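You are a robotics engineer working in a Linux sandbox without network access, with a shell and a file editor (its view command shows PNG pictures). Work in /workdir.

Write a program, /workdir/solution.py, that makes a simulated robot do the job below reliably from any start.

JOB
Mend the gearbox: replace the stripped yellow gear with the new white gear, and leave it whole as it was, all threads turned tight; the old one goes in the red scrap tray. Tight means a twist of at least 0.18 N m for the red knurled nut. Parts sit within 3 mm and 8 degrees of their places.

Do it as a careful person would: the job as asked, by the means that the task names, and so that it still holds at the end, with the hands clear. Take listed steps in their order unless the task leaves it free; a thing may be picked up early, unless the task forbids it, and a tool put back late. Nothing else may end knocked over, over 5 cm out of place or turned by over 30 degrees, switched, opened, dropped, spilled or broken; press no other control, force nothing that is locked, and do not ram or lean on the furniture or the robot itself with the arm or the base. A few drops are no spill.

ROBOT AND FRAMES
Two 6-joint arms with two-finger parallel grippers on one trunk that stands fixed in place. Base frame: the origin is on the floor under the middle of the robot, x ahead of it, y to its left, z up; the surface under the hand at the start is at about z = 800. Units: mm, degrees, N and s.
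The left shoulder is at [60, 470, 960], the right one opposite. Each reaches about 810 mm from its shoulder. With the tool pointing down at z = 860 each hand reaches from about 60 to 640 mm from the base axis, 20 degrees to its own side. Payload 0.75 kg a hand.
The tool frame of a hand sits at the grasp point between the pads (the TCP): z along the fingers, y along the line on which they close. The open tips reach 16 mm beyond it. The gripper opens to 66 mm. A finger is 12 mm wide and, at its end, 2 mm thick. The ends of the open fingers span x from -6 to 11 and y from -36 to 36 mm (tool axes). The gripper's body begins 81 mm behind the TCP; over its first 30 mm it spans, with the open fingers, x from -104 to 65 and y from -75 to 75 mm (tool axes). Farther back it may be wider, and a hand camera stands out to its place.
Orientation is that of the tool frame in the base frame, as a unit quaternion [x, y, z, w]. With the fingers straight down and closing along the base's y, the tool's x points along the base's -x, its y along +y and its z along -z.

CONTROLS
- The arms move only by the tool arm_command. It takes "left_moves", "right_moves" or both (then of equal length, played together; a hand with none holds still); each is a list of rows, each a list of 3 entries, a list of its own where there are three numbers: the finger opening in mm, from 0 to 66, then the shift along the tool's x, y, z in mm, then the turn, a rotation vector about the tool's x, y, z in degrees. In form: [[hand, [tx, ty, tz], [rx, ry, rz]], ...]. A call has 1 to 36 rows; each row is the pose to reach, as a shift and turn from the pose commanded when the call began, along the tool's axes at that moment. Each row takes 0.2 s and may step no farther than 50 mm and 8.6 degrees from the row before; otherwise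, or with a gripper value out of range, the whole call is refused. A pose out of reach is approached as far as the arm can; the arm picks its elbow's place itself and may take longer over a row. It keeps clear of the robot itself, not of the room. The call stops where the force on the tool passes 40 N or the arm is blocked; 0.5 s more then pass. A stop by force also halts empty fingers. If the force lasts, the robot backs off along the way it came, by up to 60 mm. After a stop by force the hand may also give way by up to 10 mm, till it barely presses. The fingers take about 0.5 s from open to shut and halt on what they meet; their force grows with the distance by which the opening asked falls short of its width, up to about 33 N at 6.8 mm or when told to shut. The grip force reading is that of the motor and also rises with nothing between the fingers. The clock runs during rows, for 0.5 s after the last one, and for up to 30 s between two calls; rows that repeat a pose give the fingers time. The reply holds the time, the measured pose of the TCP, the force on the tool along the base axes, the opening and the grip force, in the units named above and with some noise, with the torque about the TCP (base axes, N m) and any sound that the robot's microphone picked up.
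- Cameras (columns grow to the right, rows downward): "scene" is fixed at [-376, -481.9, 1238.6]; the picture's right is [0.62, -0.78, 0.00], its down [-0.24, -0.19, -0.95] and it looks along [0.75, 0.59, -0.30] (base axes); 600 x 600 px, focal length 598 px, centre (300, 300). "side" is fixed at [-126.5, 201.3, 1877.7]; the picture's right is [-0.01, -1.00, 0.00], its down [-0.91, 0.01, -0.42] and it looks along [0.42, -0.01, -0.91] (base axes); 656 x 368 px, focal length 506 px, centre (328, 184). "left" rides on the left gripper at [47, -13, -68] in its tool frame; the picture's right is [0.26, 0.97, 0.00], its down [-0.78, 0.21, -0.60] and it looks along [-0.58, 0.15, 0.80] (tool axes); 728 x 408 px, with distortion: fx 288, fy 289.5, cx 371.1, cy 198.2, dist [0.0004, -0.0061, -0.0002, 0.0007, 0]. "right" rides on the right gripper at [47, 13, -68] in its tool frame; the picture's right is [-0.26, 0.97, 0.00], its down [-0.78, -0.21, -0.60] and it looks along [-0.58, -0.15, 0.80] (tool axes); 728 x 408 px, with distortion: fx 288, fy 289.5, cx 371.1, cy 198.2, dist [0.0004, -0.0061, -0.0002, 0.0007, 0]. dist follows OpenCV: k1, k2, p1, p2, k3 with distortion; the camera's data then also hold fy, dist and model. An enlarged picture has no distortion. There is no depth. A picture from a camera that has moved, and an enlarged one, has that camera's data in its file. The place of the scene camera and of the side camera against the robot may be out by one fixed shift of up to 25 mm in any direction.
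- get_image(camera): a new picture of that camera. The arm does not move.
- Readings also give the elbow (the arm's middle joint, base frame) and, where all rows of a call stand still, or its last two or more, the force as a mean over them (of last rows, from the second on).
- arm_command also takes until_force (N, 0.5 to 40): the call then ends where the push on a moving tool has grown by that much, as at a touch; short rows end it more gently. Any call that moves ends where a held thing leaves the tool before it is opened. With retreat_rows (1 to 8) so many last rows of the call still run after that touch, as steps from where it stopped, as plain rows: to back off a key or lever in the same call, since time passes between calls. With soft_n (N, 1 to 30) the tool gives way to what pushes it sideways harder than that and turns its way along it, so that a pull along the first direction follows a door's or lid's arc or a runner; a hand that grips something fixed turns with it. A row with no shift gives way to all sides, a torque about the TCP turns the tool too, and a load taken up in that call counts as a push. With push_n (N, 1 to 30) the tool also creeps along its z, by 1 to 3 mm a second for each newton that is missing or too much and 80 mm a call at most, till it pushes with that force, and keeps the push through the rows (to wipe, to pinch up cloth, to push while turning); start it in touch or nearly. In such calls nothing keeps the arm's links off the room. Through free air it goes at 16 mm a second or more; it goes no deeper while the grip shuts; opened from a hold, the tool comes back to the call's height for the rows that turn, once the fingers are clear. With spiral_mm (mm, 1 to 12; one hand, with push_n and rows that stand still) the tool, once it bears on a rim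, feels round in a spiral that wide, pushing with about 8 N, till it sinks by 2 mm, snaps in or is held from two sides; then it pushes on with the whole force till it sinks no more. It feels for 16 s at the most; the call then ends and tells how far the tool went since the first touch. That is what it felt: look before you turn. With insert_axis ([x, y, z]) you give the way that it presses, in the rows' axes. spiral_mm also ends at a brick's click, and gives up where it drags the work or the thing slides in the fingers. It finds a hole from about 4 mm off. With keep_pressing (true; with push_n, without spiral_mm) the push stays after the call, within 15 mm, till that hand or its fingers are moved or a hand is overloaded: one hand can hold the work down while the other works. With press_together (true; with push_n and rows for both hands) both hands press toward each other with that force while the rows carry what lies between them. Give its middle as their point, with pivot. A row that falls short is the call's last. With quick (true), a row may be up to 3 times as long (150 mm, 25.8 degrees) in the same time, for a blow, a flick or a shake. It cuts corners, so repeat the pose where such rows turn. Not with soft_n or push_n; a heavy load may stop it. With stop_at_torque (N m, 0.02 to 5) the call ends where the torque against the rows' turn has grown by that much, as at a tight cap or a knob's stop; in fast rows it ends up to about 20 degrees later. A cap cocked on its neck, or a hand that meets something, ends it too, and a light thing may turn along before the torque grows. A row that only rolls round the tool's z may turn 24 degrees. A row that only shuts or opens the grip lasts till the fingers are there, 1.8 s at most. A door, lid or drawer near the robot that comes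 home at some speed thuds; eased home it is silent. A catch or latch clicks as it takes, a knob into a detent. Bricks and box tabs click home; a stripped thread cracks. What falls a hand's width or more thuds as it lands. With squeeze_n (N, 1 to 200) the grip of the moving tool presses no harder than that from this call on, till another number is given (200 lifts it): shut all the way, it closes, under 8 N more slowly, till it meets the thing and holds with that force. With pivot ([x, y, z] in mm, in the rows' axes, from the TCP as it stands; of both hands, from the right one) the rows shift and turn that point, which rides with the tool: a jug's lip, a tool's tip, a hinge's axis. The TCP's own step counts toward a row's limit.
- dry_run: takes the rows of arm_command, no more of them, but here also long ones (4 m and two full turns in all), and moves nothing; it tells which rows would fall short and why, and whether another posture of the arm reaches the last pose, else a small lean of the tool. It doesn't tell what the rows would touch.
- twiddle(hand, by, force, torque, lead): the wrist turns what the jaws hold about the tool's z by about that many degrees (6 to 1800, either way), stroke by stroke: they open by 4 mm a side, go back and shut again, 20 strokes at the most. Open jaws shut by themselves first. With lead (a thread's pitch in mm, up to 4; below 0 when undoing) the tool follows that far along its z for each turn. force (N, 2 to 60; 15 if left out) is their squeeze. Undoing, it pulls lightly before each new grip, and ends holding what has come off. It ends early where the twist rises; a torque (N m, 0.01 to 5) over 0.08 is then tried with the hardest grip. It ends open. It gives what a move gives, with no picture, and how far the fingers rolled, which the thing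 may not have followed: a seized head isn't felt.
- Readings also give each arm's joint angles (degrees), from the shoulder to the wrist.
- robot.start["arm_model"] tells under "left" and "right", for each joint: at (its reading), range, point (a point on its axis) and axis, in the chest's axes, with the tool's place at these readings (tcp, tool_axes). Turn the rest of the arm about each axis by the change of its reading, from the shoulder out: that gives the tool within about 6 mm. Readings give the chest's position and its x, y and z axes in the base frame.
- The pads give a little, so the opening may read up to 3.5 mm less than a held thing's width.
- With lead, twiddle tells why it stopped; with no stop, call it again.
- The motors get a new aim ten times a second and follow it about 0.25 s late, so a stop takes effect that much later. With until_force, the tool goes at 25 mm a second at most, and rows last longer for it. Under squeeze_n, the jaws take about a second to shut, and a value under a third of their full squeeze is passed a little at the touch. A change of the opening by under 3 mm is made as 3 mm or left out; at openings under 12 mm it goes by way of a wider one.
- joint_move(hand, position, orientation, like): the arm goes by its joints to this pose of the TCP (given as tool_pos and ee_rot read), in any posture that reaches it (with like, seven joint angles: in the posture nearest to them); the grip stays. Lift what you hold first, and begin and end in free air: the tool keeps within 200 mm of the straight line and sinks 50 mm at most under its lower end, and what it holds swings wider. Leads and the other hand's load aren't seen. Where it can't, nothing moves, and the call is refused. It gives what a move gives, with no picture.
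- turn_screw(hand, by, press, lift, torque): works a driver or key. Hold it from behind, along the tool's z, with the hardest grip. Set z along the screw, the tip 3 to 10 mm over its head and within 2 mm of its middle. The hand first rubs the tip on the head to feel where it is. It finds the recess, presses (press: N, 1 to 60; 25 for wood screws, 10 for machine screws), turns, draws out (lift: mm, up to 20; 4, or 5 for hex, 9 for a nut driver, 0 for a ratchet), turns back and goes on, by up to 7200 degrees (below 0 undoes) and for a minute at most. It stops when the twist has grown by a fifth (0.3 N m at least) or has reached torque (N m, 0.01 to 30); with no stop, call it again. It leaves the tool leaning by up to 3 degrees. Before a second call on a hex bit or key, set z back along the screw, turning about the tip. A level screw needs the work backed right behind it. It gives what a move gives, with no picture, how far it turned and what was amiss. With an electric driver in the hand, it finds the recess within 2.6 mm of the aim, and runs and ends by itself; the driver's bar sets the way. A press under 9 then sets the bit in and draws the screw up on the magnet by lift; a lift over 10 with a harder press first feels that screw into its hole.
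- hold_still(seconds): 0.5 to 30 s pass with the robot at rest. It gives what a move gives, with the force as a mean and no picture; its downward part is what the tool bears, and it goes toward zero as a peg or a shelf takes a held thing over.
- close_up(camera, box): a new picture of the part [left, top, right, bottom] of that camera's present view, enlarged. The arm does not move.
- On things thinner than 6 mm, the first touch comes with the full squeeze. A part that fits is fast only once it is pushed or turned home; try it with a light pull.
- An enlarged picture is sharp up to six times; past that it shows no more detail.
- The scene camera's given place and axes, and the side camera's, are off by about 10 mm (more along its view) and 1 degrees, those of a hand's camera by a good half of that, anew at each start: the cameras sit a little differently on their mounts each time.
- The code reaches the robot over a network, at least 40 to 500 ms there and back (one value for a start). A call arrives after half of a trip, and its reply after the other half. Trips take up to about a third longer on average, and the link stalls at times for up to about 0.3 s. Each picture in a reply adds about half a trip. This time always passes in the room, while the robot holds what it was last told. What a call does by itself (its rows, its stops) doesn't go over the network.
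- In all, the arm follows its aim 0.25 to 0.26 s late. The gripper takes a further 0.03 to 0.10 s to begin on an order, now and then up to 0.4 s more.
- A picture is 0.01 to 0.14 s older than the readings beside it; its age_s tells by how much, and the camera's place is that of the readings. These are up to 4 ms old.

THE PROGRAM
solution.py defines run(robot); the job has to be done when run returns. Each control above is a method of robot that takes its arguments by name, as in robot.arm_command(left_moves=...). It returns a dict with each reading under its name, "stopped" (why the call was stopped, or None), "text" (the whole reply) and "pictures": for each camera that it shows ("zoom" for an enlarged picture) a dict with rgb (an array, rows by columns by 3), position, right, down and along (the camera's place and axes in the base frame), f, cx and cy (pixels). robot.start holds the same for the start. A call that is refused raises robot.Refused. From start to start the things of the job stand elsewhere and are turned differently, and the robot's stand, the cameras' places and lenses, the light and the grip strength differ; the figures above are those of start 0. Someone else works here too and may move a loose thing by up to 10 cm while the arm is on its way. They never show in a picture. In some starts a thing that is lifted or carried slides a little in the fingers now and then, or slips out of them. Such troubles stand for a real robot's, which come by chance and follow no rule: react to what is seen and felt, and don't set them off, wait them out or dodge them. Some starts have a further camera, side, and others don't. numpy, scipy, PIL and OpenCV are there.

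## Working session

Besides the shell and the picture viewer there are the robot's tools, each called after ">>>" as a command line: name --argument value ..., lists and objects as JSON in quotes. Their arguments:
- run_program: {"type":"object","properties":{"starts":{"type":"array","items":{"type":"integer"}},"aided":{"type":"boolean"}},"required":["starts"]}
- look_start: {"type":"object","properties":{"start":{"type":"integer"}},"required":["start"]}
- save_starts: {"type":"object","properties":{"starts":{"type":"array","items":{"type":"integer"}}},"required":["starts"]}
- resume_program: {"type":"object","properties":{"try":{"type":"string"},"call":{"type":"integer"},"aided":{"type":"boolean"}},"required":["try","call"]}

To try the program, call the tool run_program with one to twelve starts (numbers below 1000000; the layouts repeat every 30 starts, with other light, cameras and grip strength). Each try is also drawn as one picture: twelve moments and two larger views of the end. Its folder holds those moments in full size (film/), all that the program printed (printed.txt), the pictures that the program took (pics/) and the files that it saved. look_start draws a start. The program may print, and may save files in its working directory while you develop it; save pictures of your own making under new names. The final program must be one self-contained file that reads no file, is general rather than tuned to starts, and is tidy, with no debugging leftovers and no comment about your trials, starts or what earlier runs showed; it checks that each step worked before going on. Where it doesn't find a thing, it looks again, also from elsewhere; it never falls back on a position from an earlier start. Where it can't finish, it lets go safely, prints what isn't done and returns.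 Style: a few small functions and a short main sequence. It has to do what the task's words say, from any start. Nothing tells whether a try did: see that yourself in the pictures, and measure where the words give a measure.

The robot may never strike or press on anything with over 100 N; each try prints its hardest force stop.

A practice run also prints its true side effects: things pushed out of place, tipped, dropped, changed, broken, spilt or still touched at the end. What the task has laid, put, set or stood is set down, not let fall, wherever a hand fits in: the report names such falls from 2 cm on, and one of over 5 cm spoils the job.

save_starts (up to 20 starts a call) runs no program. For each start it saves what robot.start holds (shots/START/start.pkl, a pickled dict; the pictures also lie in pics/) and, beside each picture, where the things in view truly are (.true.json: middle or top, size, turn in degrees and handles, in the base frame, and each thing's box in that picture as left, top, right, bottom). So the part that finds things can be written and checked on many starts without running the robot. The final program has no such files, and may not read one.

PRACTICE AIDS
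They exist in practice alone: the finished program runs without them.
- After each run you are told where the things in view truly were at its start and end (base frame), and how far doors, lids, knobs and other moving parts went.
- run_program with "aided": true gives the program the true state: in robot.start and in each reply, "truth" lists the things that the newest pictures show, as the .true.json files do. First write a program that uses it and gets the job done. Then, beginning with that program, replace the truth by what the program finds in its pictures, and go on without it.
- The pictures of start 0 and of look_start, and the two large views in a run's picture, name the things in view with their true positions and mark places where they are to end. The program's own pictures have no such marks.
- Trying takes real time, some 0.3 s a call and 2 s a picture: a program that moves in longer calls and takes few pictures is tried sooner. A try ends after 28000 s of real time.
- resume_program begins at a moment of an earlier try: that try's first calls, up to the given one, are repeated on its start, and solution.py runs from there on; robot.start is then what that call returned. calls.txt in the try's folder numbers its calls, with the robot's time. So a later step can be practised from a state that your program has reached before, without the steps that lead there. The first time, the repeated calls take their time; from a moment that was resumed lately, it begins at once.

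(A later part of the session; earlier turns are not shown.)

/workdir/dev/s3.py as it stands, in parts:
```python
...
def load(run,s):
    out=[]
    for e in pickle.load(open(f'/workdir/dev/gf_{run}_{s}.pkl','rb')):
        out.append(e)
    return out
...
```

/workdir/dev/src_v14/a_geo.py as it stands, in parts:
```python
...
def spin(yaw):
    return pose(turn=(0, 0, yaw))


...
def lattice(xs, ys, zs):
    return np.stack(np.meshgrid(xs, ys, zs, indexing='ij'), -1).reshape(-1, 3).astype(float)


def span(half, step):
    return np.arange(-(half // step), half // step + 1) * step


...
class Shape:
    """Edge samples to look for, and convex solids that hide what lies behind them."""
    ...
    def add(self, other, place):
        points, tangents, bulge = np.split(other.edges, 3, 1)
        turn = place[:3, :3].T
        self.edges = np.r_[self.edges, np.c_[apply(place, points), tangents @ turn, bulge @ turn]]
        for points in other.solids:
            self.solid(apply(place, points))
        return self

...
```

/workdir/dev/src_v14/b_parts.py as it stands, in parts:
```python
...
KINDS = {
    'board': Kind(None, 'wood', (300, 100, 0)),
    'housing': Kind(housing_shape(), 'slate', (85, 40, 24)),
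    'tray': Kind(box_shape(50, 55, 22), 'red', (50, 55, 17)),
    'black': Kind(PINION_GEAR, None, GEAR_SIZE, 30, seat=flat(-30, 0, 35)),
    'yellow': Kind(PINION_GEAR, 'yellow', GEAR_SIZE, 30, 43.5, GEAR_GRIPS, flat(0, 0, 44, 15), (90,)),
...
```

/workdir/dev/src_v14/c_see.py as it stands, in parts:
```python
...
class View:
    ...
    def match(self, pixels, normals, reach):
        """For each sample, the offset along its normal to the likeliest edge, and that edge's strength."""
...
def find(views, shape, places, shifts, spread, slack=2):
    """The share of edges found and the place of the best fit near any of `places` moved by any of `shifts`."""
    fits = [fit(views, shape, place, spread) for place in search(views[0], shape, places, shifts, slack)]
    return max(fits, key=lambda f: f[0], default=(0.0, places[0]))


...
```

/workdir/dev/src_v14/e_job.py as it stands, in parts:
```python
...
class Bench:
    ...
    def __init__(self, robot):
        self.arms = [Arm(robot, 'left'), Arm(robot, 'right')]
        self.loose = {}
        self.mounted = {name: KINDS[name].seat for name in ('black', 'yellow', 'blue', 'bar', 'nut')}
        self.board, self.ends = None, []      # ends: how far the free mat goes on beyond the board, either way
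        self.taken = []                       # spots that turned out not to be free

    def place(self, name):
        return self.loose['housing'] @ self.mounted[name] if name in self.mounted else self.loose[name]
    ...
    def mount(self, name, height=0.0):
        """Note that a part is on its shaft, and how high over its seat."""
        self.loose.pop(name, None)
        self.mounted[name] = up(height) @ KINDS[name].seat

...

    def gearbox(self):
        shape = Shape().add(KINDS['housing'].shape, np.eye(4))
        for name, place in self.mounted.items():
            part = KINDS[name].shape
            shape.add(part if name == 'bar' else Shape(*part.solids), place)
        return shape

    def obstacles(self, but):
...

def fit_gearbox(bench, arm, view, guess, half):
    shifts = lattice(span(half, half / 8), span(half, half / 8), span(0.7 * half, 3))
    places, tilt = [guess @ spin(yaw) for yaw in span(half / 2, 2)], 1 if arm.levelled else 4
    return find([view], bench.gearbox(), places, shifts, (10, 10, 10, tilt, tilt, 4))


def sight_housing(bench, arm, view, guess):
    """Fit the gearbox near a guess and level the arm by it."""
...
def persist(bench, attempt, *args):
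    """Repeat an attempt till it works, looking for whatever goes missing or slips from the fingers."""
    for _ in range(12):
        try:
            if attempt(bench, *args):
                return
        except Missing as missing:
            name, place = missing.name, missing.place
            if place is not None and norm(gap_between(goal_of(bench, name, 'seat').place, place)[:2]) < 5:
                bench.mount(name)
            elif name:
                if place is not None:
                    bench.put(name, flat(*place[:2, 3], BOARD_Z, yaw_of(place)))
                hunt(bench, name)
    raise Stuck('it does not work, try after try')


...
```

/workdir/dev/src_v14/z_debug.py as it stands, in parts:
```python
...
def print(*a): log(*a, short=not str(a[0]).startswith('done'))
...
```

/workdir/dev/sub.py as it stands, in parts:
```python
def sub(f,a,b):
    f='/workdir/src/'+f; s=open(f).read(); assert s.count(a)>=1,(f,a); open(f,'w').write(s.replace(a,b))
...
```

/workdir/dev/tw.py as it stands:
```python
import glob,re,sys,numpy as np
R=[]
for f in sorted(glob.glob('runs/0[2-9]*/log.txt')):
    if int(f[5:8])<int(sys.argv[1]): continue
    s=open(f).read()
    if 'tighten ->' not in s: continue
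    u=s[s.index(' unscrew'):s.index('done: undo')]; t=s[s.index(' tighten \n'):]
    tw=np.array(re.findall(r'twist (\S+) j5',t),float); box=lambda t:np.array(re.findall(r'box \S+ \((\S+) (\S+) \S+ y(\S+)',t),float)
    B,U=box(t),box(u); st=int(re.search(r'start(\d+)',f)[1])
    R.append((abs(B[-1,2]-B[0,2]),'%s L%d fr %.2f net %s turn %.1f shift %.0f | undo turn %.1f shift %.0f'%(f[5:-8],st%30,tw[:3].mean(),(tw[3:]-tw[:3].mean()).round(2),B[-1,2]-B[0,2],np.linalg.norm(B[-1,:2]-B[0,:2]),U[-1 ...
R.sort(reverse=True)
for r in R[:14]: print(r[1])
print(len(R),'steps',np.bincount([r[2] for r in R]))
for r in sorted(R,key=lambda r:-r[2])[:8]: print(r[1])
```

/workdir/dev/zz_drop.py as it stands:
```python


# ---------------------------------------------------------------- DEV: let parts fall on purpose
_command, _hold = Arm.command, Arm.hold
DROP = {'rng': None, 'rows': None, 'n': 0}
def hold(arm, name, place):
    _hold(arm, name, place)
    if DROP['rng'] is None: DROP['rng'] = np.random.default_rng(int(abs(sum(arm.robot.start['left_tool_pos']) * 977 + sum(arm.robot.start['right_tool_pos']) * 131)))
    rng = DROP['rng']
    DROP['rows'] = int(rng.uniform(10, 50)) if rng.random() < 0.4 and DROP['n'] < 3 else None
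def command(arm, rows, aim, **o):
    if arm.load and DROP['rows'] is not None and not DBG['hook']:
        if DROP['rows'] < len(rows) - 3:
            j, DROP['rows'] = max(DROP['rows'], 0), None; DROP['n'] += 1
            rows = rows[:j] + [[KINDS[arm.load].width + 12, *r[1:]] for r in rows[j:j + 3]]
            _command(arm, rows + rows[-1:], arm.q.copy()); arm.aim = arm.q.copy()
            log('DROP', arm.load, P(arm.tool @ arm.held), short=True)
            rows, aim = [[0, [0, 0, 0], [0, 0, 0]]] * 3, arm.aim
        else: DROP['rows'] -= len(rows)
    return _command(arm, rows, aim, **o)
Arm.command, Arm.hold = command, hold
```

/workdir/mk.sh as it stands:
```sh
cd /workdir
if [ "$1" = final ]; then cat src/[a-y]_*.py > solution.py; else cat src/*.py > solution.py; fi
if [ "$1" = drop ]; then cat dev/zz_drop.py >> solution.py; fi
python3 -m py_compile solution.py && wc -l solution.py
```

```bash
cd /workdir && export OMP_NUM_THREADS=1 && cat dev/sub.py && python3 - <<'E'
import sys; sys.path.insert(0,'dev')
from sub import *
sub('e_job.py','''    def gearbox(self):
        shape = Shape().add(KINDS['housing'].shape, np.eye(4))
        for name, place in self.mounted.items():
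            part = KINDS[name].shape
            shape.add(part if name == 'bar' else Shape(*part.solids), place)
        return shape
''','''    def gearbox(self, but=None):
        shape = Shape().add(KINDS['housing'].shape, np.eye(4))
        for name in filter(lambda name: name != but, self.mounted):
            part = KINDS[name].shape
            shape.add(part if name == 'bar' else Shape(*part.solids), self.mounted[name])
        return shape
''')
sub('e_job.py','''def fit_gearbox(bench, arm, view, guess, half):
    shifts = lattice(span(half, half / 8), span(half, half / 8), span(0.7 * half, 3))
    places, tilt = [guess @ spin(yaw) for yaw in span(half / 2, 2)], 1 if arm.levelled else 4
    return find([view], bench.gearbox(), places, shifts, (10, 10, 10, tilt, tilt, 4))
''','''def fit_gearbox(bench, arm, view, guess, half):
    """Fit the gearbox near a guess; a bar that has slipped from the fingers may or may not be on it."""
    shifts = lattice(span(half, half / 8), span(half, half / 8), span(0.7 * half, 3))
    places, tilt = [guess @ spin(yaw) for yaw in span(half / 2, 2)], 1 if arm.levelled else 4
    shapes = [bench.gearbox(but) for but in {None, 'bar' if 'bar' in bench.fallen else None}]
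    return max((find([view], shape, places, shifts, (10, 10, 10, tilt, tilt, 4)) for shape in shapes), key=lambda f: f[0])
''')
E
grep -n "fallen\|def put\|def mount" src/e_job.py
```

```text
def sub(f,a,b):
    f='/workdir/src/'+f; s=open(f).read(); assert s.count(a)>=1,(f,a); open(f,'w').write(s.replace(a,b))
def between(f,a,b,new):
    f='/workdir/src/'+f; s=open(f).read(); i=s.index(a); j=s.index(b,i) if b else len(s); open(f,'w').write(s[:i]+new+s[j:])
18:    def put(self, name, place):
23:    def mount(self, name, height=0.0):
74:    shapes = [bench.gearbox(but) for but in {None, 'bar' if 'bar' in bench.fallen else None}]
```

```bash
cd /workdir && export OMP_NUM_THREADS=1 && python3 - <<'E'
import sys; sys.path.insert(0,'dev')
from sub import *
sub('e_job.py','''    """Fit the gearbox near a guess; a bar that has slipped from the fingers may or may not be on it."""''','''    """Fit the gearbox near a guess, with and without a part that is only thought to be on it."""''')
sub('e_job.py','''    shapes = [bench.gearbox(but) for but in {None, 'bar' if 'bar' in bench.fallen else None}]
''','''    shapes = [bench.gearbox(), bench.gearbox(bench.unsure)] if bench.unsure in bench.mounted else [bench.gearbox()]
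''')
sub('e_job.py','''        self.taken = []                       # spots that turned out not to be free
''','''        self.taken = []                       # spots that turned out not to be free
        self.unsure = None                    # a part that slipped from the fingers over its shaft
''')
sub('e_job.py','''    def mount(self, name, height=0.0):
        """Note that a part is on its shaft, and how high over its seat."""
        self.loose.pop(name, None)
''','''    def mount(self, name, height=0.0, sure=True):
        """Note that a part is on its shaft, and how high over its seat."""
        self.unsure = None if sure else name
        self.loose.pop(name, None)
''')
sub('e_job.py','''                bench.mount(name)
            elif name:''','''                bench.mount(name, sure=False)
            elif name:''')
E
cd dev && python3 replay.py 33 260 2>&1 | awk '$1>=163' | head -30 | cut -c1-180
```

```text
163  take -> F[  6.4 -10.6   1. ] M-0.00 w21.6
163  set_down bar ground (308.7 168.2 809.0 y-89.3 t0.0)
164   STOPPED stopped in row 7 (left hand): the held thing left the tool; the commanded pose is now the measured one
164   MISSING bar [('send', 114), ('command', 107)]
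164  take bar left tool (390.2 4.5 898.2 y87.9 t5.0) 
165   find -> box 0.61 (390.1 6.2 808.4 y-92.0 t0.4) d[-0.1 -0.2 -0.6]
165   find -> box 0.81 (390.2 7.1 808.4 y-92.0 t0.5) d[-0.1  0.7 -0.6]
165   level -> left lean [-2.9 -2.2  1.9] rise 1.9
165   find -> bar 0.33 (390.4 7.5 885.4 y-92.8 t0.0) d[-0.4  1.3  4.4]
167   find -> box 0.46 (391.5 5.4 809.5 y-92.1 t0.4) d[ 0.6 -0.9  0.5]
167   find -> box 0.78 (391.6 5.3 809.7 y-92.1 t0.5) d[ 0.7 -0.9  0.7]
167   level -> left lean [-2.5 -1.9  1.9] rise 1.3
167   find -> bar 0.28 (392.7 5.8 878.8 y-93.5 t0.3) d[ 0.8 -0.5 -2.2]
167   MISSING bar [('reach_round', 319), ('check_mounted', 311)]
167  hunt bar
173   candidates -> bar 0.38[424  94 101] 0.35[362  -8  88]
174   move err [-35.7 -71.4 -10.5  -8.6   4.7  -0.1] F[-3.5 -3.  -2.7] M-0.01 w44.1 slack 3
174  calls 174 pictures 56 real 111 s cpu 110
diverged at 174
```

```bash
cd /workdir && sh mk.sh
```

```text
1395 solution.py
```

>>> run_program --starts '[260,270,271,272,275,276,278,279,281,282,290,295]'

```text
start 260: the program ran to its end; ended at 1014 s after 380 calls; force stops 0; side effects: none; picture: runs/034_start260/film.png
truly, at the start (base frame, mm): gearbox housing middle [391.0, 4.0, 854.0], turned -95.0 degrees; black gear middle [394.0, 33.0, 853.0], turned -95.0 degrees; white gear middle [415.0, 146.0, 818.0], turned -98.0 degrees; blue gear middle [389.0, -26.0, 871.0], turned -95.0 degrees; bridge bar middle [391.0, 4.0, 886.0], turned -95.0 degrees; red knurled nut middle [391.0, 4.0, 898.0], turned -95.0 degrees; stripped yellow gear middle [391.0, 4.0, 862.0], turned -95.0 degrees; scrap top [404.0, -190.0, 813.0], turned -89.0 degrees; red scrap tray middle [404.0, -190.0, 820.0], turned -89.0 degrees; plywood work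 board middle [380.0, 49.0, 804.0], turned -89.0 degrees; super glue tube middle [599.0, -248.0, 805.0], turned 118.0 degrees; black cross connector middle [628.0, -112.0, 810.0], turned -74.0 degrees; blue motor shaft middle [640.0, 164.0, 835.0], turned to 0.0 degrees (shut 0.0, open 360.0); super glue tube cap middle [626.0, -234.0, 806.0], turned 118.0 degrees; blue turntable motor middle [657.0, 178.0, 817.0], turned 38.0 degrees; big cardboard offcut middle [595.0, 369.0, 802.0], turned -88.0 degrees
truly, at the end (base frame, mm): gearbox housing middle [388.0, 4.0, 854.0], turned -92.0 degrees; black gear middle [389.0, 34.0, 853.0], turned -92.0 degrees; white gear middle [388.0, 4.0, 862.0], turned -121.0 degrees; blue gear middle [387.0, -25.0, 871.0], turned -102.0 degrees; bridge bar middle [388.0, 4.0, 886.0], turned -92.0 degrees; red knurled nut middle [388.0, 4.0, 898.0], turned -13.0 degrees; stripped yellow gear middle [406.0, -189.0, 822.0], turned -139.0 degrees; scrap top [404.0, -190.0, 813.0], turned -89.0 degrees; gearbox leaflet middle [390.0, 602.0, 933.0], turned -88.0 degrees; red scrap tray middle [404.0, -190.0, 820.0], turned -89.0 degrees
truly, parts that move: blue motor shaft turns from 0 (shut) to 360 (open) degrees: 0 at the start, 0 to 0 on the way, 0 at the end
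380  calls 380 pictures 102 real 1495 s cpu 134

start 270: the program ran to its end; ended at 904 s after 367 calls; force stops 0; side effects: none; picture: runs/034_start270/film.png
truly, at the start (base frame, mm): gearbox housing middle [392.0, -71.0, 854.0], turned -102.0 degrees; black gear middle [398.0, -41.0, 853.0], turned -102.0 degrees; white gear middle [316.0, 196.0, 818.0], turned 83.0 degrees; blue gear middle [386.0, -100.0, 871.0], turned -102.0 degrees; bridge bar middle [392.0, -71.0, 886.0], turned -102.0 degrees; red knurled nut middle [392.0, -71.0, 898.0], turned -102.0 degrees; stripped yellow gear middle [392.0, -71.0, 862.0], turned -102.0 degrees; scrap top [390.0, -239.0, 813.0], turned -90.0 degrees; plywood work board middle [372.0, 1.0, 804.0], turned -90.0 degrees; red scrap tray middle [390.0, -239.0, 820.0], turned -90.0 degrees; blue motor shaft middle [640.0, 114.0, 835.0], turned to 0.0 degrees (shut 0.0, open 360.0); blue turntable motor middle [657.0, 127.0, 817.0], turned 38.0 degrees; super glue tube middle [599.0, -298.0, 805.0], turned 118.0 degrees; big cardboard offcut middle [595.0, 319.0, 802.0], turned -88.0 degrees; black cross connector middle [628.0, -162.0, 810.0], turned -74.0 degrees; super glue tube cap middle [626.0, -284.0, 806.0], turned 118.0 degrees
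truly, at the end (base frame, mm): gearbox housing middle [392.0, -70.0, 854.0], turned -102.0 degrees; black gear middle [399.0, -41.0, 853.0], turned -102.0 degrees; white gear middle [392.0, -70.0, 862.0], turned 168.0 degrees; blue gear middle [387.0, -99.0, 871.0], turned -102.0 degrees; bridge bar middle [392.0, -70.0, 886.0], turned -102.0 degrees; red knurled nut middle [392.0, -70.0, 898.0], turned -124.0 degrees; stripped yellow gear middle [401.0, -237.0, 822.0], turned 163.0 degrees; gearbox leaflet middle [371.0, 542.0, 933.0], turned -88.0 degrees; red scrap tray middle [390.0, -239.0, 820.0], turned -90.0 degrees
truly, parts that move: blue motor shaft turns from 0 (shut) to 360 (open) degrees: 0 at the start, 0 to 0 on the way, 0 at the end; glue stick in the gun slides from 0 (shut) to 72 (open) mm: 0 at the start, 0 to 0 on the way, 0 at the end; top drawer unit drawer slides from 0 (shut) to 455 (open) mm: 0 at the start, 0 to 0 on the way, 0 at the end
207   MISSING blue [('take', 1038), ('reach_round', 1028)]
367  calls 367 pictures 106 real 1425 s cpu 136

start 271: the program ran to its end; ended at 981 s after 378 calls; force stops 0; side effects: none; picture: runs/034_start271/film.png
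truly, at the start (base frame, mm): gearbox housing middle [398.0, 47.0, 854.0], turned -85.0 degrees; black gear middle [395.0, 77.0, 853.0], turned -85.0 degrees; white gear middle [433.0, 236.0, 818.0], turned 9.0 degrees; blue gear middle [401.0, 17.0, 871.0], turned -85.0 degrees; bridge bar middle [398.0, 47.0, 886.0], turned -85.0 degrees; red knurled nut middle [398.0, 47.0, 898.0], turned -85.0 degrees; stripped yellow gear middle [398.0, 47.0, 862.0], turned -85.0 degrees; scrap top [403.0, -142.0, 813.0], turned -91.0 degrees; red scrap tray middle [403.0, -142.0, 820.0], turned -91.0 degrees; plywood work board middle [387.0, 99.0, 804.0], turned -91.0 degrees; super glue tube middle [599.0, -198.0, 805.0], turned 118.0 degrees
truly, at the end (base frame, mm): gearbox housing middle [398.0, 47.0, 854.0], turned -86.0 degrees; black gear middle [396.0, 77.0, 853.0], turned -86.0 degrees; white gear middle [398.0, 47.0, 862.0], turned 124.0 degrees; blue gear middle [400.0, 17.0, 871.0], turned -86.0 degrees; bridge bar middle [398.0, 47.0, 886.0], turned -86.0 degrees; red knurled nut middle [398.0, 47.0, 898.0], turned -163.0 degrees; stripped yellow gear middle [407.0, -141.0, 822.0], turned -74.0 degrees; scrap top [403.0, -142.0, 813.0], turned -91.0 degrees; gearbox leaflet middle [391.0, 638.0, 933.0], turned -93.0 degrees; red scrap tray middle [403.0, -142.0, 820.0], turned -91.0 degrees; plywood work board middle [388.0, 99.0, 804.0], turned -91.0 degrees
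truly, parts that move: blue motor shaft turns from 0 (shut) to 360 (open) degrees: 0 at the start, 0 to 0 on the way, 0 at the end
245   MISSING bar [('take', 1038), ('reach_round', 1028)]
378  calls 378 pictures 104 real 1530 s cpu 148

start 272: the program ran to its end; ended at 969 s after 392 calls; force stops 0; side effects: none; picture: runs/034_start272/film.png
truly, at the start (base frame, mm): gearbox housing middle [361.0, -99.0, 854.0], turned -82.0 degrees; black gear middle [357.0, -70.0, 853.0], turned -82.0 degrees; white gear middle [309.0, 131.0, 818.0], turned 42.0 degrees; blue gear middle [365.0, -129.0, 871.0], turned -82.0 degrees; bridge bar middle [361.0, -99.0, 886.0], turned -82.0 degrees; red knurled nut middle [361.0, -99.0, 898.0], turned -82.0 degrees; stripped yellow gear middle [361.0, -99.0, 862.0], turned -82.0 degrees; scrap top [359.0, -336.0, 813.0], turned -88.0 degrees; red scrap tray middle [359.0, -336.0, 820.0], turned -88.0 degrees; plywood work board middle [330.0, -97.0, 804.0], turned -88.0 degrees; blue motor shaft middle [590.0, 64.0, 835.0], turned to 0.0 degrees (shut 0.0, open 360.0); super glue tube middle [549.0, -348.0, 805.0], turned 118.0 degrees; blue turntable motor middle [607.0, 78.0, 817.0], turned 38.0 degrees; super glue tube cap middle [576.0, -334.0, 806.0], turned 118.0 degrees; black cross connector middle [578.0, -212.0, 810.0], turned -74.0 degrees; big cardboard offcut middle [545.0, 269.0, 802.0], turned -88.0 degrees
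truly, at the end (base frame, mm): gearbox housing middle [361.0, -99.0, 854.0], turned -83.0 degrees; black gear middle [357.0, -69.0, 853.0], turned -83.0 degrees; white gear middle [361.0, -99.0, 862.0], turned 98.0 degrees; blue gear middle [365.0, -129.0, 871.0], turned -83.0 degrees; bridge bar middle [361.0, -99.0, 886.0], turned -83.0 degrees; red knurled nut middle [361.0, -99.0, 898.0], turned -57.0 degrees; stripped yellow gear middle [361.0, -335.0, 822.0], turned -132.0 degrees; scrap top [359.0, -336.0, 813.0], turned -88.0 degrees; gearbox leaflet middle [320.0, 491.0, 933.0], turned -89.0 degrees; red scrap tray middle [359.0, -336.0, 820.0], turned -88.0 degrees; big cardboard offcut middle [545.0, 269.0, 802.0], turned -88.0 degrees; plywood work board middle [330.0, -97.0, 804.0], turned -88.0 degrees
truly, parts that move: blue motor shaft turns from 0 (shut) to 360 (open) degrees: 0 at the start, 0 to 0 on the way, 0 at the end; right turn button turns from 0 (shut) to 90 (open) degrees: -0 at the start, -0 to -0 on the way, -0 at the end
133   STOPPED stopped in row 6 (right hand): the held thing left the tool; the commanded pose is now the measu
133   MISSING blue [('send', 565), ('command', 558)]
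219   MISSING None [('slip_on', 1125)]
392  calls 392 pictures 112 real 1553 s cpu 151

start 275: the program ran to its end; ended at 1066 s after 409 calls; force stops 0; side effects: none; picture: runs/034_start275/film.png
truly, at the start (base frame, mm): gearbox housing middle [321.0, 26.0, 854.0], turned -73.0 degrees; black gear middle [312.0, 55.0, 853.0], turned -73.0 degrees; white gear middle [316.0, 210.0, 818.0], turned -4.0 degrees; blue gear middle [330.0, -2.0, 871.0], turned -73.0 degrees; bridge bar middle [321.0, 26.0, 886.0], turned -73.0 degrees; red knurled nut middle [321.0, 26.0, 898.0], turned -73.0 degrees; stripped yellow gear middle [321.0, 26.0, 862.0], turned -73.0 degrees; scrap top [359.0, -189.0, 813.0], turned -90.0 degrees; red scrap tray middle [359.0, -189.0, 820.0], turned -90.0 degrees; plywood work board middle [339.0, 50.0, 804.0], turned -90.0 degrees; blue motor shaft middle [590.0, 164.0, 835.0], turned to 0.0 degrees (shut 0.0, open 360.0); black cross connector middle [578.0, -112.0, 810.0], turned -74.0 degrees; super glue tube middle [549.0, -248.0, 805.0], turned 118.0 degrees; blue turntable motor middle [607.0, 177.0, 817.0], turned 38.0 degrees; big cardboard offcut middle [545.0, 369.0, 802.0], turned -88.0 degrees; super glue tube cap middle [576.0, -234.0, 806.0], turned 118.0 degrees
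truly, at the end (base frame, mm): gearbox housing middle [322.0, 24.0, 854.0], turned -73.0 degrees; black gear middle [313.0, 53.0, 853.0], turned -73.0 degrees; white gear middle [322.0, 24.0, 862.0], turned 17.0 degrees; blue gear middle [331.0, -5.0, 871.0], turned -72.0 degrees; bridge bar middle [322.0, 23.0, 886.0], turned -72.0 degrees; red knurled nut middle [322.0, 24.0, 898.0], turned -101.0 degrees; stripped yellow gear middle [359.0, -192.0, 822.0], turned -132.0 degrees; scrap top [360.0, -190.0, 813.0], turned -90.0 degrees; gearbox leaflet middle [335.0, 577.0, 933.0], turned -90.0 degrees; red scrap tray middle [360.0, -190.0, 820.0], turned -90.0 degrees; big cardboard offcut middle [545.0, 369.0, 802.0], turned -88.0 degrees; small cardboard offcut middle [541.0, -509.0, 802.0], turned 1.0 degrees
truly, parts that move: blue motor shaft turns from 0 (shut) to 360 (open) degrees: 0 at the start, 0 to 0 on the way, 0 at the end; right turn button turns from 0 (shut) to 90 (open) degrees: -0 at the start, -0 to -0 on the way, -0 at the end
177   MISSING None [('take', 1038), ('reach_round', 1030)]
220   MISSING None [('slip_on', 1125)]
409  calls 409 pictures 114 real 1636 s cpu 152

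start 276: the program ran to its end; ended at 895 s after 338 calls; force stops 0; side effects: none; picture: runs/034_start276/film.png
truly, at the start (base frame, mm): gearbox housing middle [307.0, -191.0, 854.0], turned -77.0 degrees; black gear middle [301.0, -161.0, 853.0], turned -77.0 degrees; white gear middle [299.0, 76.0, 818.0], turned 95.0 degrees; blue gear middle [314.0, -220.0, 871.0], turned -77.0 degrees; bridge bar middle [307.0, -191.0, 886.0], turned -77.0 degrees; red knurled nut middle [307.0, -191.0, 898.0], turned -77.0 degrees; stripped yellow gear middle [307.0, -191.0, 862.0], turned -77.0 degrees; scrap top [343.0, -350.0, 813.0], turned -92.0 degrees; plywood work board middle [331.0, -110.0, 804.0], turned -92.0 degrees; red scrap tray middle [343.0, -350.0, 820.0], turned -92.0 degrees; blue motor shaft middle [590.0, 64.0, 835.0], turned to 0.0 degrees (shut 0.0, open 360.0); super glue tube middle [549.0, -348.0, 805.0], turned 118.0 degrees; pencil middle [575.0, -475.0, 804.0], turned -76.0 degrees; blue turntable motor middle [607.0, 78.0, 817.0], turned 38.0 degrees; small cardboard offcut middle [542.0, -609.0, 802.0], turned 1.0 degrees; super glue tube cap middle [576.0, -334.0, 806.0], turned 118.0 degrees
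truly, at the end (base frame, mm): gearbox housing middle [307.0, -191.0, 854.0], turned -77.0 degrees; black gear middle [301.0, -162.0, 853.0], turned -77.0 degrees; white gear middle [307.0, -191.0, 862.0], turned 133.0 degrees; blue gear middle [314.0, -221.0, 871.0], turned -77.0 degrees; bridge bar middle [308.0, -192.0, 886.0], turned -77.0 degrees; red knurled nut middle [307.0, -191.0, 898.0], turned -52.0 degrees; stripped yellow gear middle [349.0, -358.0, 822.0], turned 165.0 degrees; scrap top [343.0, -353.0, 813.0], turned -92.0 degrees; gearbox leaflet middle [334.0, 492.0, 933.0], turned -92.0 degrees; red scrap tray middle [343.0, -353.0, 820.0], turned -92.0 degrees; big cardboard offcut middle [545.0, 269.0, 802.0], turned -88.0 degrees; plywood work board middle [331.0, -110.0, 804.0], turned -92.0 degrees; super glue tube middle [549.0, -348.0, 805.0], turned 118.0 degrees
truly, parts that move: blue motor shaft turns from 0 (shut) to 360 (open) degrees: 0 at the start, 0 to 0 on the way, 0 at the end
338  calls 338 pictures 100 real 1461 s cpu 127

start 278: the program ran to its end; ended at 920 s after 362 calls; force stops 0; side effects: none; picture: runs/034_start278/film.png
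truly, at the start (base frame, mm): gearbox housing middle [341.0, -28.0, 854.0], turned -93.0 degrees; black gear middle [342.0, 2.0, 853.0], turned -93.0 degrees; white gear middle [352.0, 131.0, 818.0], turned -37.0 degrees; blue gear middle [339.0, -58.0, 871.0], turned -93.0 degrees; bridge bar middle [341.0, -28.0, 886.0], turned -93.0 degrees; red knurled nut middle [341.0, -28.0, 898.0], turned -93.0 degrees; stripped yellow gear middle [341.0, -28.0, 862.0], turned -93.0 degrees; scrap top [404.0, -271.0, 813.0], turned -88.0 degrees; plywood work board middle [376.0, -31.0, 804.0], turned -88.0 degrees; red scrap tray middle [404.0, -271.0, 820.0], turned -88.0 degrees; super glue tube middle [599.0, -298.0, 805.0], turned 118.0 degrees; black cross connector middle [628.0, -162.0, 810.0], turned -74.0 degrees
truly, at the end (base frame, mm): gearbox housing middle [342.0, -27.0, 854.0], turned -93.0 degrees; black gear middle [344.0, 3.0, 853.0], turned -93.0 degrees; white gear middle [342.0, -27.0, 862.0], turned -3.0 degrees; blue gear middle [340.0, -57.0, 871.0], turned -93.0 degrees; bridge bar middle [342.0, -27.0, 886.0], turned -93.0 degrees; red knurled nut middle [342.0, -27.0, 898.0], turned -97.0 degrees; stripped yellow gear middle [416.0, -271.0, 822.0], turned -167.0 degrees; scrap top [404.0, -271.0, 813.0], turned -88.0 degrees; gearbox leaflet middle [380.0, 545.0, 933.0], turned -89.0 degrees; red scrap tray middle [404.0, -271.0, 820.0], turned -88.0 degrees
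truly, parts that move: blue motor shaft turns from 0 (shut) to 360 (open) degrees: 0 at the start, 0 to 0 on the way, 0 at the end
362  calls 362 pictures 100 real 1396 s cpu 134

start 279: the program ran to its end; ended at 978 s after 385 calls; force stops 0; side effects: none; picture: runs/034_start279/film.png
truly, at the start (base frame, mm): gearbox housing middle [402.0, -45.0, 854.0], turned -90.0 degrees; black gear middle [402.0, -15.0, 853.0], turned -90.0 degrees; white gear middle [334.0, 140.0, 818.0], turned -152.0 degrees; blue gear middle [402.0, -75.0, 871.0], turned -90.0 degrees; bridge bar middle [402.0, -45.0, 886.0], turned -90.0 degrees; red knurled nut middle [402.0, -45.0, 898.0], turned -90.0 degrees; stripped yellow gear middle [402.0, -45.0, 862.0], turned -90.0 degrees; scrap top [405.0, -201.0, 813.0], turned -91.0 degrees; red scrap tray middle [405.0, -201.0, 820.0], turned -91.0 degrees; plywood work board middle [389.0, 39.0, 804.0], turned -91.0 degrees; super glue tube middle [599.0, -248.0, 805.0], turned 118.0 degrees; black cross connector middle [628.0, -112.0, 810.0], turned -74.0 degrees; super glue tube cap middle [626.0, -234.0, 806.0], turned 118.0 degrees; blue motor shaft middle [640.0, 164.0, 835.0], turned to 0.0 degrees (shut 0.0, open 360.0)
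truly, at the end (base frame, mm): gearbox housing middle [401.0, -45.0, 854.0], turned -88.0 degrees; black gear middle [400.0, -15.0, 853.0], turned -88.0 degrees; white gear middle [401.0, -45.0, 862.0], turned 151.0 degrees; blue gear middle [402.0, -75.0, 871.0], turned -99.0 degrees; bridge bar middle [401.0, -44.0, 886.0], turned -88.0 degrees; red knurled nut middle [401.0, -45.0, 898.0], turned -88.0 degrees; stripped yellow gear middle [411.0, -204.0, 822.0], turned 166.0 degrees; scrap top [405.0, -201.0, 813.0], turned -91.0 degrees; gearbox leaflet middle [373.0, 575.0, 933.0], turned -89.0 degrees; red scrap tray middle [405.0, -201.0, 820.0], turned -91.0 degrees
truly, parts that move: blue motor shaft turns from 0 (shut) to 360 (open) degrees: 0 at the start, 0 to 0 on the way, 0 at the end; glue stick in the gun slides from 0 (shut) to 72 (open) mm: 0 at the start, 0 to 0 on the way, 0 at the end
124   STOPPED stopped in row 6 (right hand): the held thing left the tool; the commanded pose is now the measu
124   MISSING bar [('send', 565), ('command', 558)]
385  calls 385 pictures 105 real 1471 s cpu 138

start 281: the program ran to its end; ended at 923 s after 370 calls; force stops 0; side effects: none; picture: runs/034_start281/film.png
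truly, at the start (base frame, mm): gearbox housing middle [393.0, -74.0, 854.0], turned -100.0 degrees; black gear middle [398.0, -45.0, 853.0], turned -100.0 degrees; white gear middle [369.0, 185.0, 818.0], turned 43.0 degrees; blue gear middle [388.0, -104.0, 871.0], turned -100.0 degrees; bridge bar middle [393.0, -74.0, 886.0], turned -100.0 degrees; red knurled nut middle [393.0, -74.0, 898.0], turned -100.0 degrees; stripped yellow gear middle [393.0, -74.0, 862.0], turned -100.0 degrees; scrap top [409.0, -261.0, 813.0], turned -90.0 degrees; plywood work board middle [389.0, -21.0, 804.0], turned -90.0 degrees; red scrap tray middle [409.0, -261.0, 820.0], turned -90.0 degrees; blue motor shaft middle [640.0, 114.0, 835.0], turned to 0.0 degrees (shut 0.0, open 360.0); blue turntable motor middle [657.0, 127.0, 817.0], turned 38.0 degrees; black cross connector middle [628.0, -162.0, 810.0], turned -74.0 degrees; cardboard disc middle [699.0, 1.0, 804.0], turned -90.0 degrees; super glue tube middle [599.0, -298.0, 805.0], turned 118.0 degrees; big cardboard offcut middle [595.0, 319.0, 802.0], turned -88.0 degrees
truly, at the end (base frame, mm): gearbox housing middle [393.0, -75.0, 854.0], turned -100.0 degrees; black gear middle [399.0, -45.0, 853.0], turned -100.0 degrees; white gear middle [394.0, -74.0, 862.0], turned 140.0 degrees; blue gear middle [389.0, -104.0, 871.0], turned -100.0 degrees; bridge bar middle [394.0, -74.0, 886.0], turned -100.0 degrees; red knurled nut middle [393.0, -75.0, 898.0], turned -102.0 degrees; stripped yellow gear middle [420.0, -265.0, 822.0], turned -167.0 degrees; scrap top [409.0, -262.0, 813.0], turned -90.0 degrees; gearbox leaflet middle [366.0, 545.0, 933.0], turned -91.0 degrees; red scrap tray middle [409.0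, -262.0, 820.0], turned -90.0 degrees
truly, parts that move: blue motor shaft turns from 0 (shut) to 360 (open) degrees: 0 at the start, 0 to 0 on the way, 0 at the end; glue stick in the gun slides from 0 (shut) to 72 (open) mm: 0 at the start, 0 to 0 on the way, 0 at the end; right turn button turns from 0 (shut) to 90 (open) degrees: -0 at the start, -0 to -0 on the way, -0 at the end
370  calls 370 pictures 100 real 1438 s cpu 131

start 282: the program ran to its end; ended at 834 s after 358 calls; force stops 0; side effects: none; picture: runs/034_start282/film.png
truly, at the start (base frame, mm): gearbox housing middle [343.0, -57.0, 854.0], turned -106.0 degrees; black gear middle [351.0, -28.0, 853.0], turned -106.0 degrees; white gear middle [305.0, 145.0, 818.0], turned 18.0 degrees; blue gear middle [335.0, -86.0, 871.0], turned -106.0 degrees; bridge bar middle [343.0, -57.0, 886.0], turned -106.0 degrees; red knurled nut middle [343.0, -57.0, 898.0], turned -106.0 degrees; stripped yellow gear middle [343.0, -57.0, 862.0], turned -106.0 degrees; scrap top [339.0, -268.0, 813.0], turned -91.0 degrees; plywood work board middle [323.0, -27.0, 804.0], turned -91.0 degrees; red scrap tray middle [339.0, -268.0, 820.0], turned -91.0 degrees; blue motor shaft middle [590.0, 114.0, 835.0], turned to 0.0 degrees (shut 0.0, open 360.0); blue turntable motor middle [607.0, 127.0, 817.0], turned 38.0 degrees; super glue tube middle [549.0, -298.0, 805.0], turned 118.0 degrees; super glue tube cap middle [576.0, -284.0, 806.0], turned 118.0 degrees; big cardboard offcut middle [545.0, 319.0, 802.0], turned -88.0 degrees; black cross connector middle [578.0, -162.0, 810.0], turned -74.0 degrees
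truly, at the end (base frame, mm): gearbox housing middle [344.0, -56.0, 854.0], turned -106.0 degrees; black gear middle [352.0, -27.0, 853.0], turned -106.0 degrees; white gear middle [343.0, -56.0, 862.0], turned 74.0 degrees; blue gear middle [335.0, -84.0, 871.0], turned -106.0 degrees; bridge bar middle [344.0, -55.0, 886.0], turned -106.0 degrees; red knurled nut middle [344.0, -56.0, 898.0], turned -108.0 degrees; stripped yellow gear middle [342.0, -265.0, 822.0], turned -136.0 degrees; scrap top [339.0, -267.0, 813.0], turned -91.0 degrees; gearbox leaflet middle [338.0, 538.0, 933.0], turned -91.0 degrees; red scrap tray middle [339.0, -267.0, 820.0], turned -91.0 degrees; big cardboard offcut middle [545.0, 319.0, 802.0], turned -88.0 degrees; super glue tube middle [549.0, -298.0, 805.0], turned 118.0 degrees
truly, parts that move: blue motor shaft turns from 0 (shut) to 360 (open) degrees: 0 at the start, 0 to 0 on the way, 0 at the end; glue stick in the gun slides from 0 (shut) to 72 (open) mm: 0 at the start, 0 to 0 on the way, 0 at the end
358  calls 358 pictures 100 real 1347 s cpu 130

start 290: the program ran to its end; ended at 978 s after 378 calls; force stops 0; side effects: none; picture: runs/034_start290/film.png
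truly, at the start (base frame, mm): gearbox housing middle [391.0, 4.0, 854.0], turned -95.0 degrees; black gear middle [394.0, 33.0, 853.0], turned -95.0 degrees; white gear middle [415.0, 146.0, 818.0], turned -98.0 degrees; blue gear middle [389.0, -26.0, 871.0], turned -95.0 degrees; bridge bar middle [391.0, 4.0, 886.0], turned -95.0 degrees; red knurled nut middle [391.0, 4.0, 898.0], turned -95.0 degrees; stripped yellow gear middle [391.0, 4.0, 862.0], turned -95.0 degrees; scrap top [404.0, -190.0, 813.0], turned -89.0 degrees; plywood work board middle [380.0, 49.0, 804.0], turned -89.0 degrees; red scrap tray middle [404.0, -190.0, 820.0], turned -89.0 degrees; blue motor shaft middle [640.0, 164.0, 835.0], turned to 0.0 degrees (shut 0.0, open 360.0); super glue tube middle [599.0, -248.0, 805.0], turned 118.0 degrees; blue turntable motor middle [657.0, 177.0, 817.0], turned 38.0 degrees; super glue tube cap middle [626.0, -234.0, 806.0], turned 118.0 degrees; black cross connector middle [628.0, -112.0, 810.0], turned -74.0 degrees; cardboard disc middle [699.0, 51.0, 804.0], turned -90.0 degrees
truly, at the end (base frame, mm): gearbox housing middle [386.0, 1.0, 854.0], turned -92.0 degrees; black gear middle [387.0, 31.0, 853.0], turned -92.0 degrees; white gear middle [386.0, 1.0, 862.0], turned -121.0 degrees; blue gear middle [385.0, -29.0, 871.0], turned -91.0 degrees; bridge bar middle [386.0, 0.0, 886.0], turned -92.0 degrees; red knurled nut middle [386.0, 1.0, 898.0], turned 132.0 degrees; stripped yellow gear middle [404.0, -189.0, 822.0], turned -133.0 degrees; scrap top [404.0, -190.0, 813.0], turned -89.0 degrees; gearbox leaflet middle [390.0, 602.0, 933.0], turned -88.0 degrees; red scrap tray middle [404.0, -190.0, 820.0], turned -89.0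 degrees
truly, parts that move: blue motor shaft turns from 0 (shut) to 360 (open) degrees: 0 at the start, 0 to 0 on the way, 0 at the end; glue stick in the gun slides from 0 (shut) to 72 (open) mm: 0 at the start, 0 to 0 on the way, 0 at the end
378  calls 378 pictures 100 real 1471 s cpu 133

start 295: the program ran to its end; ended at 934 s after 393 calls; force stops 0; side effects: none; picture: runs/034_start295/film.png
truly, at the start (base frame, mm): gearbox housing middle [367.0, -1.0, 854.0], turned -108.0 degrees; black gear middle [377.0, 27.0, 853.0], turned -108.0 degrees; white gear middle [380.0, 232.0, 818.0], turned -86.0 degrees; blue gear middle [358.0, -30.0, 871.0], turned -108.0 degrees; bridge bar middle [367.0, -1.0, 886.0], turned -108.0 degrees; red knurled nut middle [367.0, -1.0, 898.0], turned -108.0 degrees; stripped yellow gear middle [367.0, -1.0, 862.0], turned -108.0 degrees; scrap top [411.0, -230.0, 813.0], turned -88.0 degrees; plywood work board middle [384.0, 9.0, 804.0], turned -88.0 degrees; red scrap tray middle [411.0, -230.0, 820.0], turned -88.0 degrees; blue motor shaft middle [640.0, 114.0, 835.0], turned to 0.0 degrees (shut 0.0, open 360.0); big cardboard offcut middle [595.0, 319.0, 802.0], turned -88.0 degrees; blue turntable motor middle [657.0, 128.0, 817.0], turned 38.0 degrees; gearbox leaflet middle [392.0, 545.0, 933.0], turned -89.0 degrees
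truly, at the end (base frame, mm): gearbox housing middle [367.0, 2.0, 854.0], turned -111.0 degrees; black gear middle [377.0, 30.0, 853.0], turned -111.0 degrees; white gear middle [367.0, 2.0, 862.0], turned 40.0 degrees; blue gear middle [356.0, -26.0, 871.0], turned -80.0 degrees; bridge bar middle [366.0, 1.0, 886.0], turned -111.0 degrees; red knurled nut middle [367.0, 2.0, 898.0], turned -155.0 degrees; stripped yellow gear middle [412.0, -225.0, 822.0], turned -130.0 degrees; scrap top [411.0, -230.0, 813.0], turned -88.0 degrees; gearbox leaflet middle [392.0, 545.0, 933.0], turned -89.0 degrees; red scrap tray middle [411.0, -230.0, 820.0], turned -88.0 degrees
truly, parts that move: blue motor shaft turns from 0 (shut) to 360 (open) degrees: 0 at the start, 0 to 0 on the way, 0 at the end; right turn button turns from 0 (shut) to 90 (open) degrees: -0 at the start, -0 to -0 on the way, -0 at the end
190   MISSING None [('take', 1038), ('reach_round', 1030)]
393  calls 393 pictures 104 real 1494 s cpu 137
```

```bash
cd /workdir/dev && export OMP_NUM_THREADS=1 && python3 tw.py 34 | cut -c1-200; cd ..; grep -l "held thing left" runs/0{2[0-9],3[0-9]}_*/log.txt | wc -l; ls -d runs/0{2[0-9],3[0-9]}_* | wc -l; for f in runs/0{27,28,29,30,31,32,33,34}_*/log.txt; do grep -A1 "held thing left" $f | grep MISSING | awk -v f=$f '{print f, $1, $3}'; done
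```

```text
0 steps []
18
154
runs/029_start144/log.txt 324 bar
runs/029_start149/log.txt 125 bar
runs/029_start150/log.txt 240 bar
runs/029_start170/log.txt 141 blue
runs/030_start193/log.txt 122 bar
runs/030_start200/log.txt 300 nut
runs/032_start228/log.txt 116 bar
runs/033_start244/log.txt 164 yellow
runs/033_start260/log.txt 111 nut
runs/033_start260/log.txt 164 bar
runs/033_start262/log.txt 129 blue
runs/033_start262/log.txt 253 bar
runs/034_start272/log.txt 133 blue
runs/034_start279/log.txt 124 bar
```

```bash
cd /workdir && cat dev/tw.py; for s in 260 270 272 290; do grep -A14 "roll 290" runs/034_start$s/log.txt | grep -E "twist|tighten" | awk '{printf "%s ", $3}'; echo; done
```

```text
import glob,re,sys,numpy as np
R=[]
for f in sorted(glob.glob('runs/0[2-9]*/log.txt')):
    if int(f[5:8])<int(sys.argv[1]): continue
    s=open(f).read()
    if 'tighten ->' not in s: continue
    u=s[s.index(' unscrew'):s.index('done: undo')]; t=s[s.index(' tighten \n'):]
    tw=np.array(re.findall(r'twist (\S+) j5',t),float); box=lambda t:np.array(re.findall(r'box \S+ \((\S+) (\S+) \S+ y(\S+)',t),float)
    B,U=box(t),box(u); st=int(re.search(r'start(\d+)',f)[1])
    R.append((abs(B[-1,2]-B[0,2]),'%s L%d fr %.2f net %s turn %.1f shift %.0f | undo turn %.1f shift %.0f'%(f[5:-8],st%30,tw[:3].mean(),(tw[3:]-tw[:3].mean()).round(2),B[-1,2]-B[0,2],np.linalg.norm(B[-1,:2]-B[0,:2]),U[-1,2]-U[0,2],np.linalg.norm(U[-1,:2]-U[0,:2])),len(tw)-3))
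R.sort(reverse=True)
for r in R[:14]: print(r[1])
print(len(R),'steps',np.bincount([r[2] for r in R]))
for r in sorted(R,key=lambda r:-r[2])[:8]: print(r[1])
0.31 0.41 0.39 -> tighten 
0.37 0.38 -> tighten 
0.29 0.28 0.34 0.38 0.47 -> tighten 
0.43 0.41 -> tighten 
```

```bash
cd /workdir && python3 dev/tw.py 33 | cut -c1-200
```

```text
034_start290 L20 fr 0.10 net [0.33 0.31] turn 2.7 shift 6 | undo turn 0.1 shift 1
033_start265 L25 fr 0.08 net [0.24 0.16 0.1  0.2  0.28 0.34] turn -2.4 shift 3 | undo turn 0.0 shift 1
034_start295 L25 fr 0.07 net [0.21 0.19 0.17 0.26 0.31] turn -2.2 shift 3 | undo turn 0.0 shift 2
033_start266 L26 fr 0.08 net [0.24 0.32 0.32] turn -1.5 shift 2 | undo turn -0.8 shift 2
033_start264 L24 fr 0.09 net [0.21 0.29 0.3 ] turn 1.4 shift 3 | undo turn 0.0 shift 0
034_start260 L20 fr 0.07 net [0.24 0.34 0.32] turn 1.3 shift 3 | undo turn 1.5 shift 5
034_start271 L1 fr 0.09 net [0.21 0.26 0.23 0.35] turn -1.0 shift 1 | undo turn 0.3 shift 1
033_start269 L29 fr 0.13 net [0.19 0.03 0.17 0.15 0.26 0.29 0.26] turn -0.5 shift 1 | undo turn 1.2 shift 2
033_start257 L17 fr 0.10 net [0.25 0.26 0.33 0.36] turn -0.4 shift 1 | undo turn 0.3 shift 1
033_start244 L4 fr 0.06 net [0.18 0.07 0.25 0.3  0.41] turn -0.3 shift 0 | undo turn -0.1 shift 1
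034_start270 L0 fr 0.07 net [0.3  0.31] turn -0.3 shift 1 | undo turn 0.1 shift 2
033_start263 L23 fr 0.07 net [0.09 0.18 0.13 0.19 0.26 0.32] turn -0.3 shift 1 | undo turn 0.0 shift 0
034_start282 L12 fr 0.06 net [0.23 0.26 0.3  0.35] turn -0.2 shift 1 | undo turn 0.0 shift 2
033_start262 L22 fr 0.07 net [0.19 0.13 0.22 0.3  0.27] turn -0.2 shift 1 | undo turn 0.0 shift 1
23 steps [0 0 2 4 7 6 2 2]
033_start269 L29 fr 0.13 net [0.19 0.03 0.17 0.15 0.26 0.29 0.26] turn -0.5 shift 1 | undo turn 1.2 shift 2
034_start279 L9 fr 0.07 net [0.24 0.3  0.25 0.2  0.1  0.23 0.34] turn -0.1 shift 0 | undo turn 1.6 shift 2
033_start265 L25 fr 0.08 net [0.24 0.16 0.1  0.2  0.28 0.34] turn -2.4 shift 3 | undo turn 0.0 shift 1
033_start263 L23 fr 0.07 net [0.09 0.18 0.13 0.19 0.26 0.32] turn -0.3 shift 1 | undo turn 0.0 shift 0
034_start295 L25 fr 0.07 net [0.21 0.19 0.17 0.26 0.31] turn -2.2 shift 3 | undo turn 0.0 shift 2
033_start244 L4 fr 0.06 net [0.18 0.07 0.25 0.3  0.41] turn -0.3 shift 0 | undo turn -0.1 shift 1
033_start262 L22 fr 0.07 net [0.19 0.13 0.22 0.3  0.27] turn -0.2 shift 1 | undo turn 0.0 shift 1
034_start275 L5 fr 0.07 net [0.19 0.19 0.19 0.31 0.31] turn -0.2 shift 0 | undo turn 0.2 shift 0
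```

```bash
cd /workdir && python3 - <<'E'
import pickle,glob,re,collections
C=collections.Counter()
for f in sorted(glob.glob('runs/03[2-4]_*/record.pkl')):
    st,calls,_=pickle.load(open(f,'rb'))
    for k,(n,kw,r) in enumerate(calls):
        for key in r:
            if 'sound' in key or 'heard' in key:
                if r[key]: C[(str(r[key])[:60])]+=1; print(f[5:-11],k+1,str(r[key])[:80])
print(C)
print([k for k in calls[0][2]])
print(calls[0][2]['text'][:700])
E
```

```text
Counter()
['stopped', 'text', 't', 'left_tool_pos', 'left_ee_rot', 'left_wrist_force', 'left_moment', 'left_grip_width', 'left_gripper_force', 'left_joint angles', 'left_elbow', 'right_tool_pos', 'right_ee_rot', 'right_wrist_force', 'right_moment', 'right_grip_width', 'right_gripper_force', 'right_joint angles', 'right_elbow', "right joints allow a turn about the tool's z of", 'chest position', 'chest axes', 'pictures']
t: 2.3
left_tool_pos: [322.1, 147.8, 1031.6]
left_ee_rot: [0.001, 1.0, 0.008, -0.007]
left_wrist_force: [0.2, 0.5, 0.6]
left_moment: [-0.04, -0.01, 0.03]
left_grip_width: 66.1
left_gripper_force: 0.0
left_joint angles: [50.9, 11.8, 0.0, 80.2, 0.0, 89.3, 50.7]
left_elbow: [135.0, 376.8, 1242.0]
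right_tool_pos: [266.3, -110.5, 1108.5]
right_ee_rot: [-0.003, 1.0, -0.011, -0.008]
right_wrist_force: [-2.5, -3.8, -4.1]
right_moment: [0.05, 0.0, 0.02]
right_grip_width: 66.1
right_gripper_force: 0.0
right_joint angles: [60.1, 13.6, 0.0, 62.8, 0.2, 105.2, 59.7]
right_elbow: [123.9, -359.1, 1238.0]
right joints allow a turn about the tool's z of: [110.0, -230.0]
chest position: [-0.2, -0.0, 960.1]
che
```

```bash
cd /workdir && python3 - <<'E'
import pickle,glob,re,collections
C=collections.defaultdict(list)
for f in sorted(glob.glob('runs/03[2-4]_*/record.pkl')):
    st,calls,_=pickle.load(open(f,'rb'))
    for k,(n,kw,r) in enumerate(calls):
        for line in r['text'].split('\n'):
            if not re.match(r'(t|left_\w+|right_\w+|left_joint angles|right_joint angles|chest \w+|\w+ joints allow.*):',line):
                C[re.sub(r'[-\d.]+','#',line)[:110]].append((f[5:-11],k+1))
for k,v in sorted(C.items(),key=lambda kv:-len(kv[1])): print(len(v),k,v[:3] if len(v)<30 else '')
E
```

```text
3222 left_mean force: [#, #, #] 
3222 right_mean force: [#, #, #] 
2222 taken 
1498 # times; it has an f, cx and cy of its own 
252 head pan, tilt: [#, #] 
25 stopped in row # (right hand): the torque grew by the amount asked; the commanded pose is now the measured one [('032_start210', 340), ('032_start216', 331), ('032_start217', 361)]
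10 stopped in row # (left hand): the torque grew by the amount asked; the commanded pose is now the measured one [('032_start211', 353), ('032_start213', 367), ('032_start215', 339)]
6 stopped in row # (right hand): the held thing left the tool; the commanded pose is now the measured one [('033_start244', 164), ('033_start260', 111), ('033_start262', 129)]
3 left hand out of reach, approached as far as the arm can: row # (row #: joint # at its end (# is at the should [('032_start221', 172), ('034_start281', 175), ('034_start281', 176)]
2 stopped in row # (left hand): the held thing left the tool; the commanded pose is now the measured one [('032_start228', 116), ('033_start260', 164)]
```

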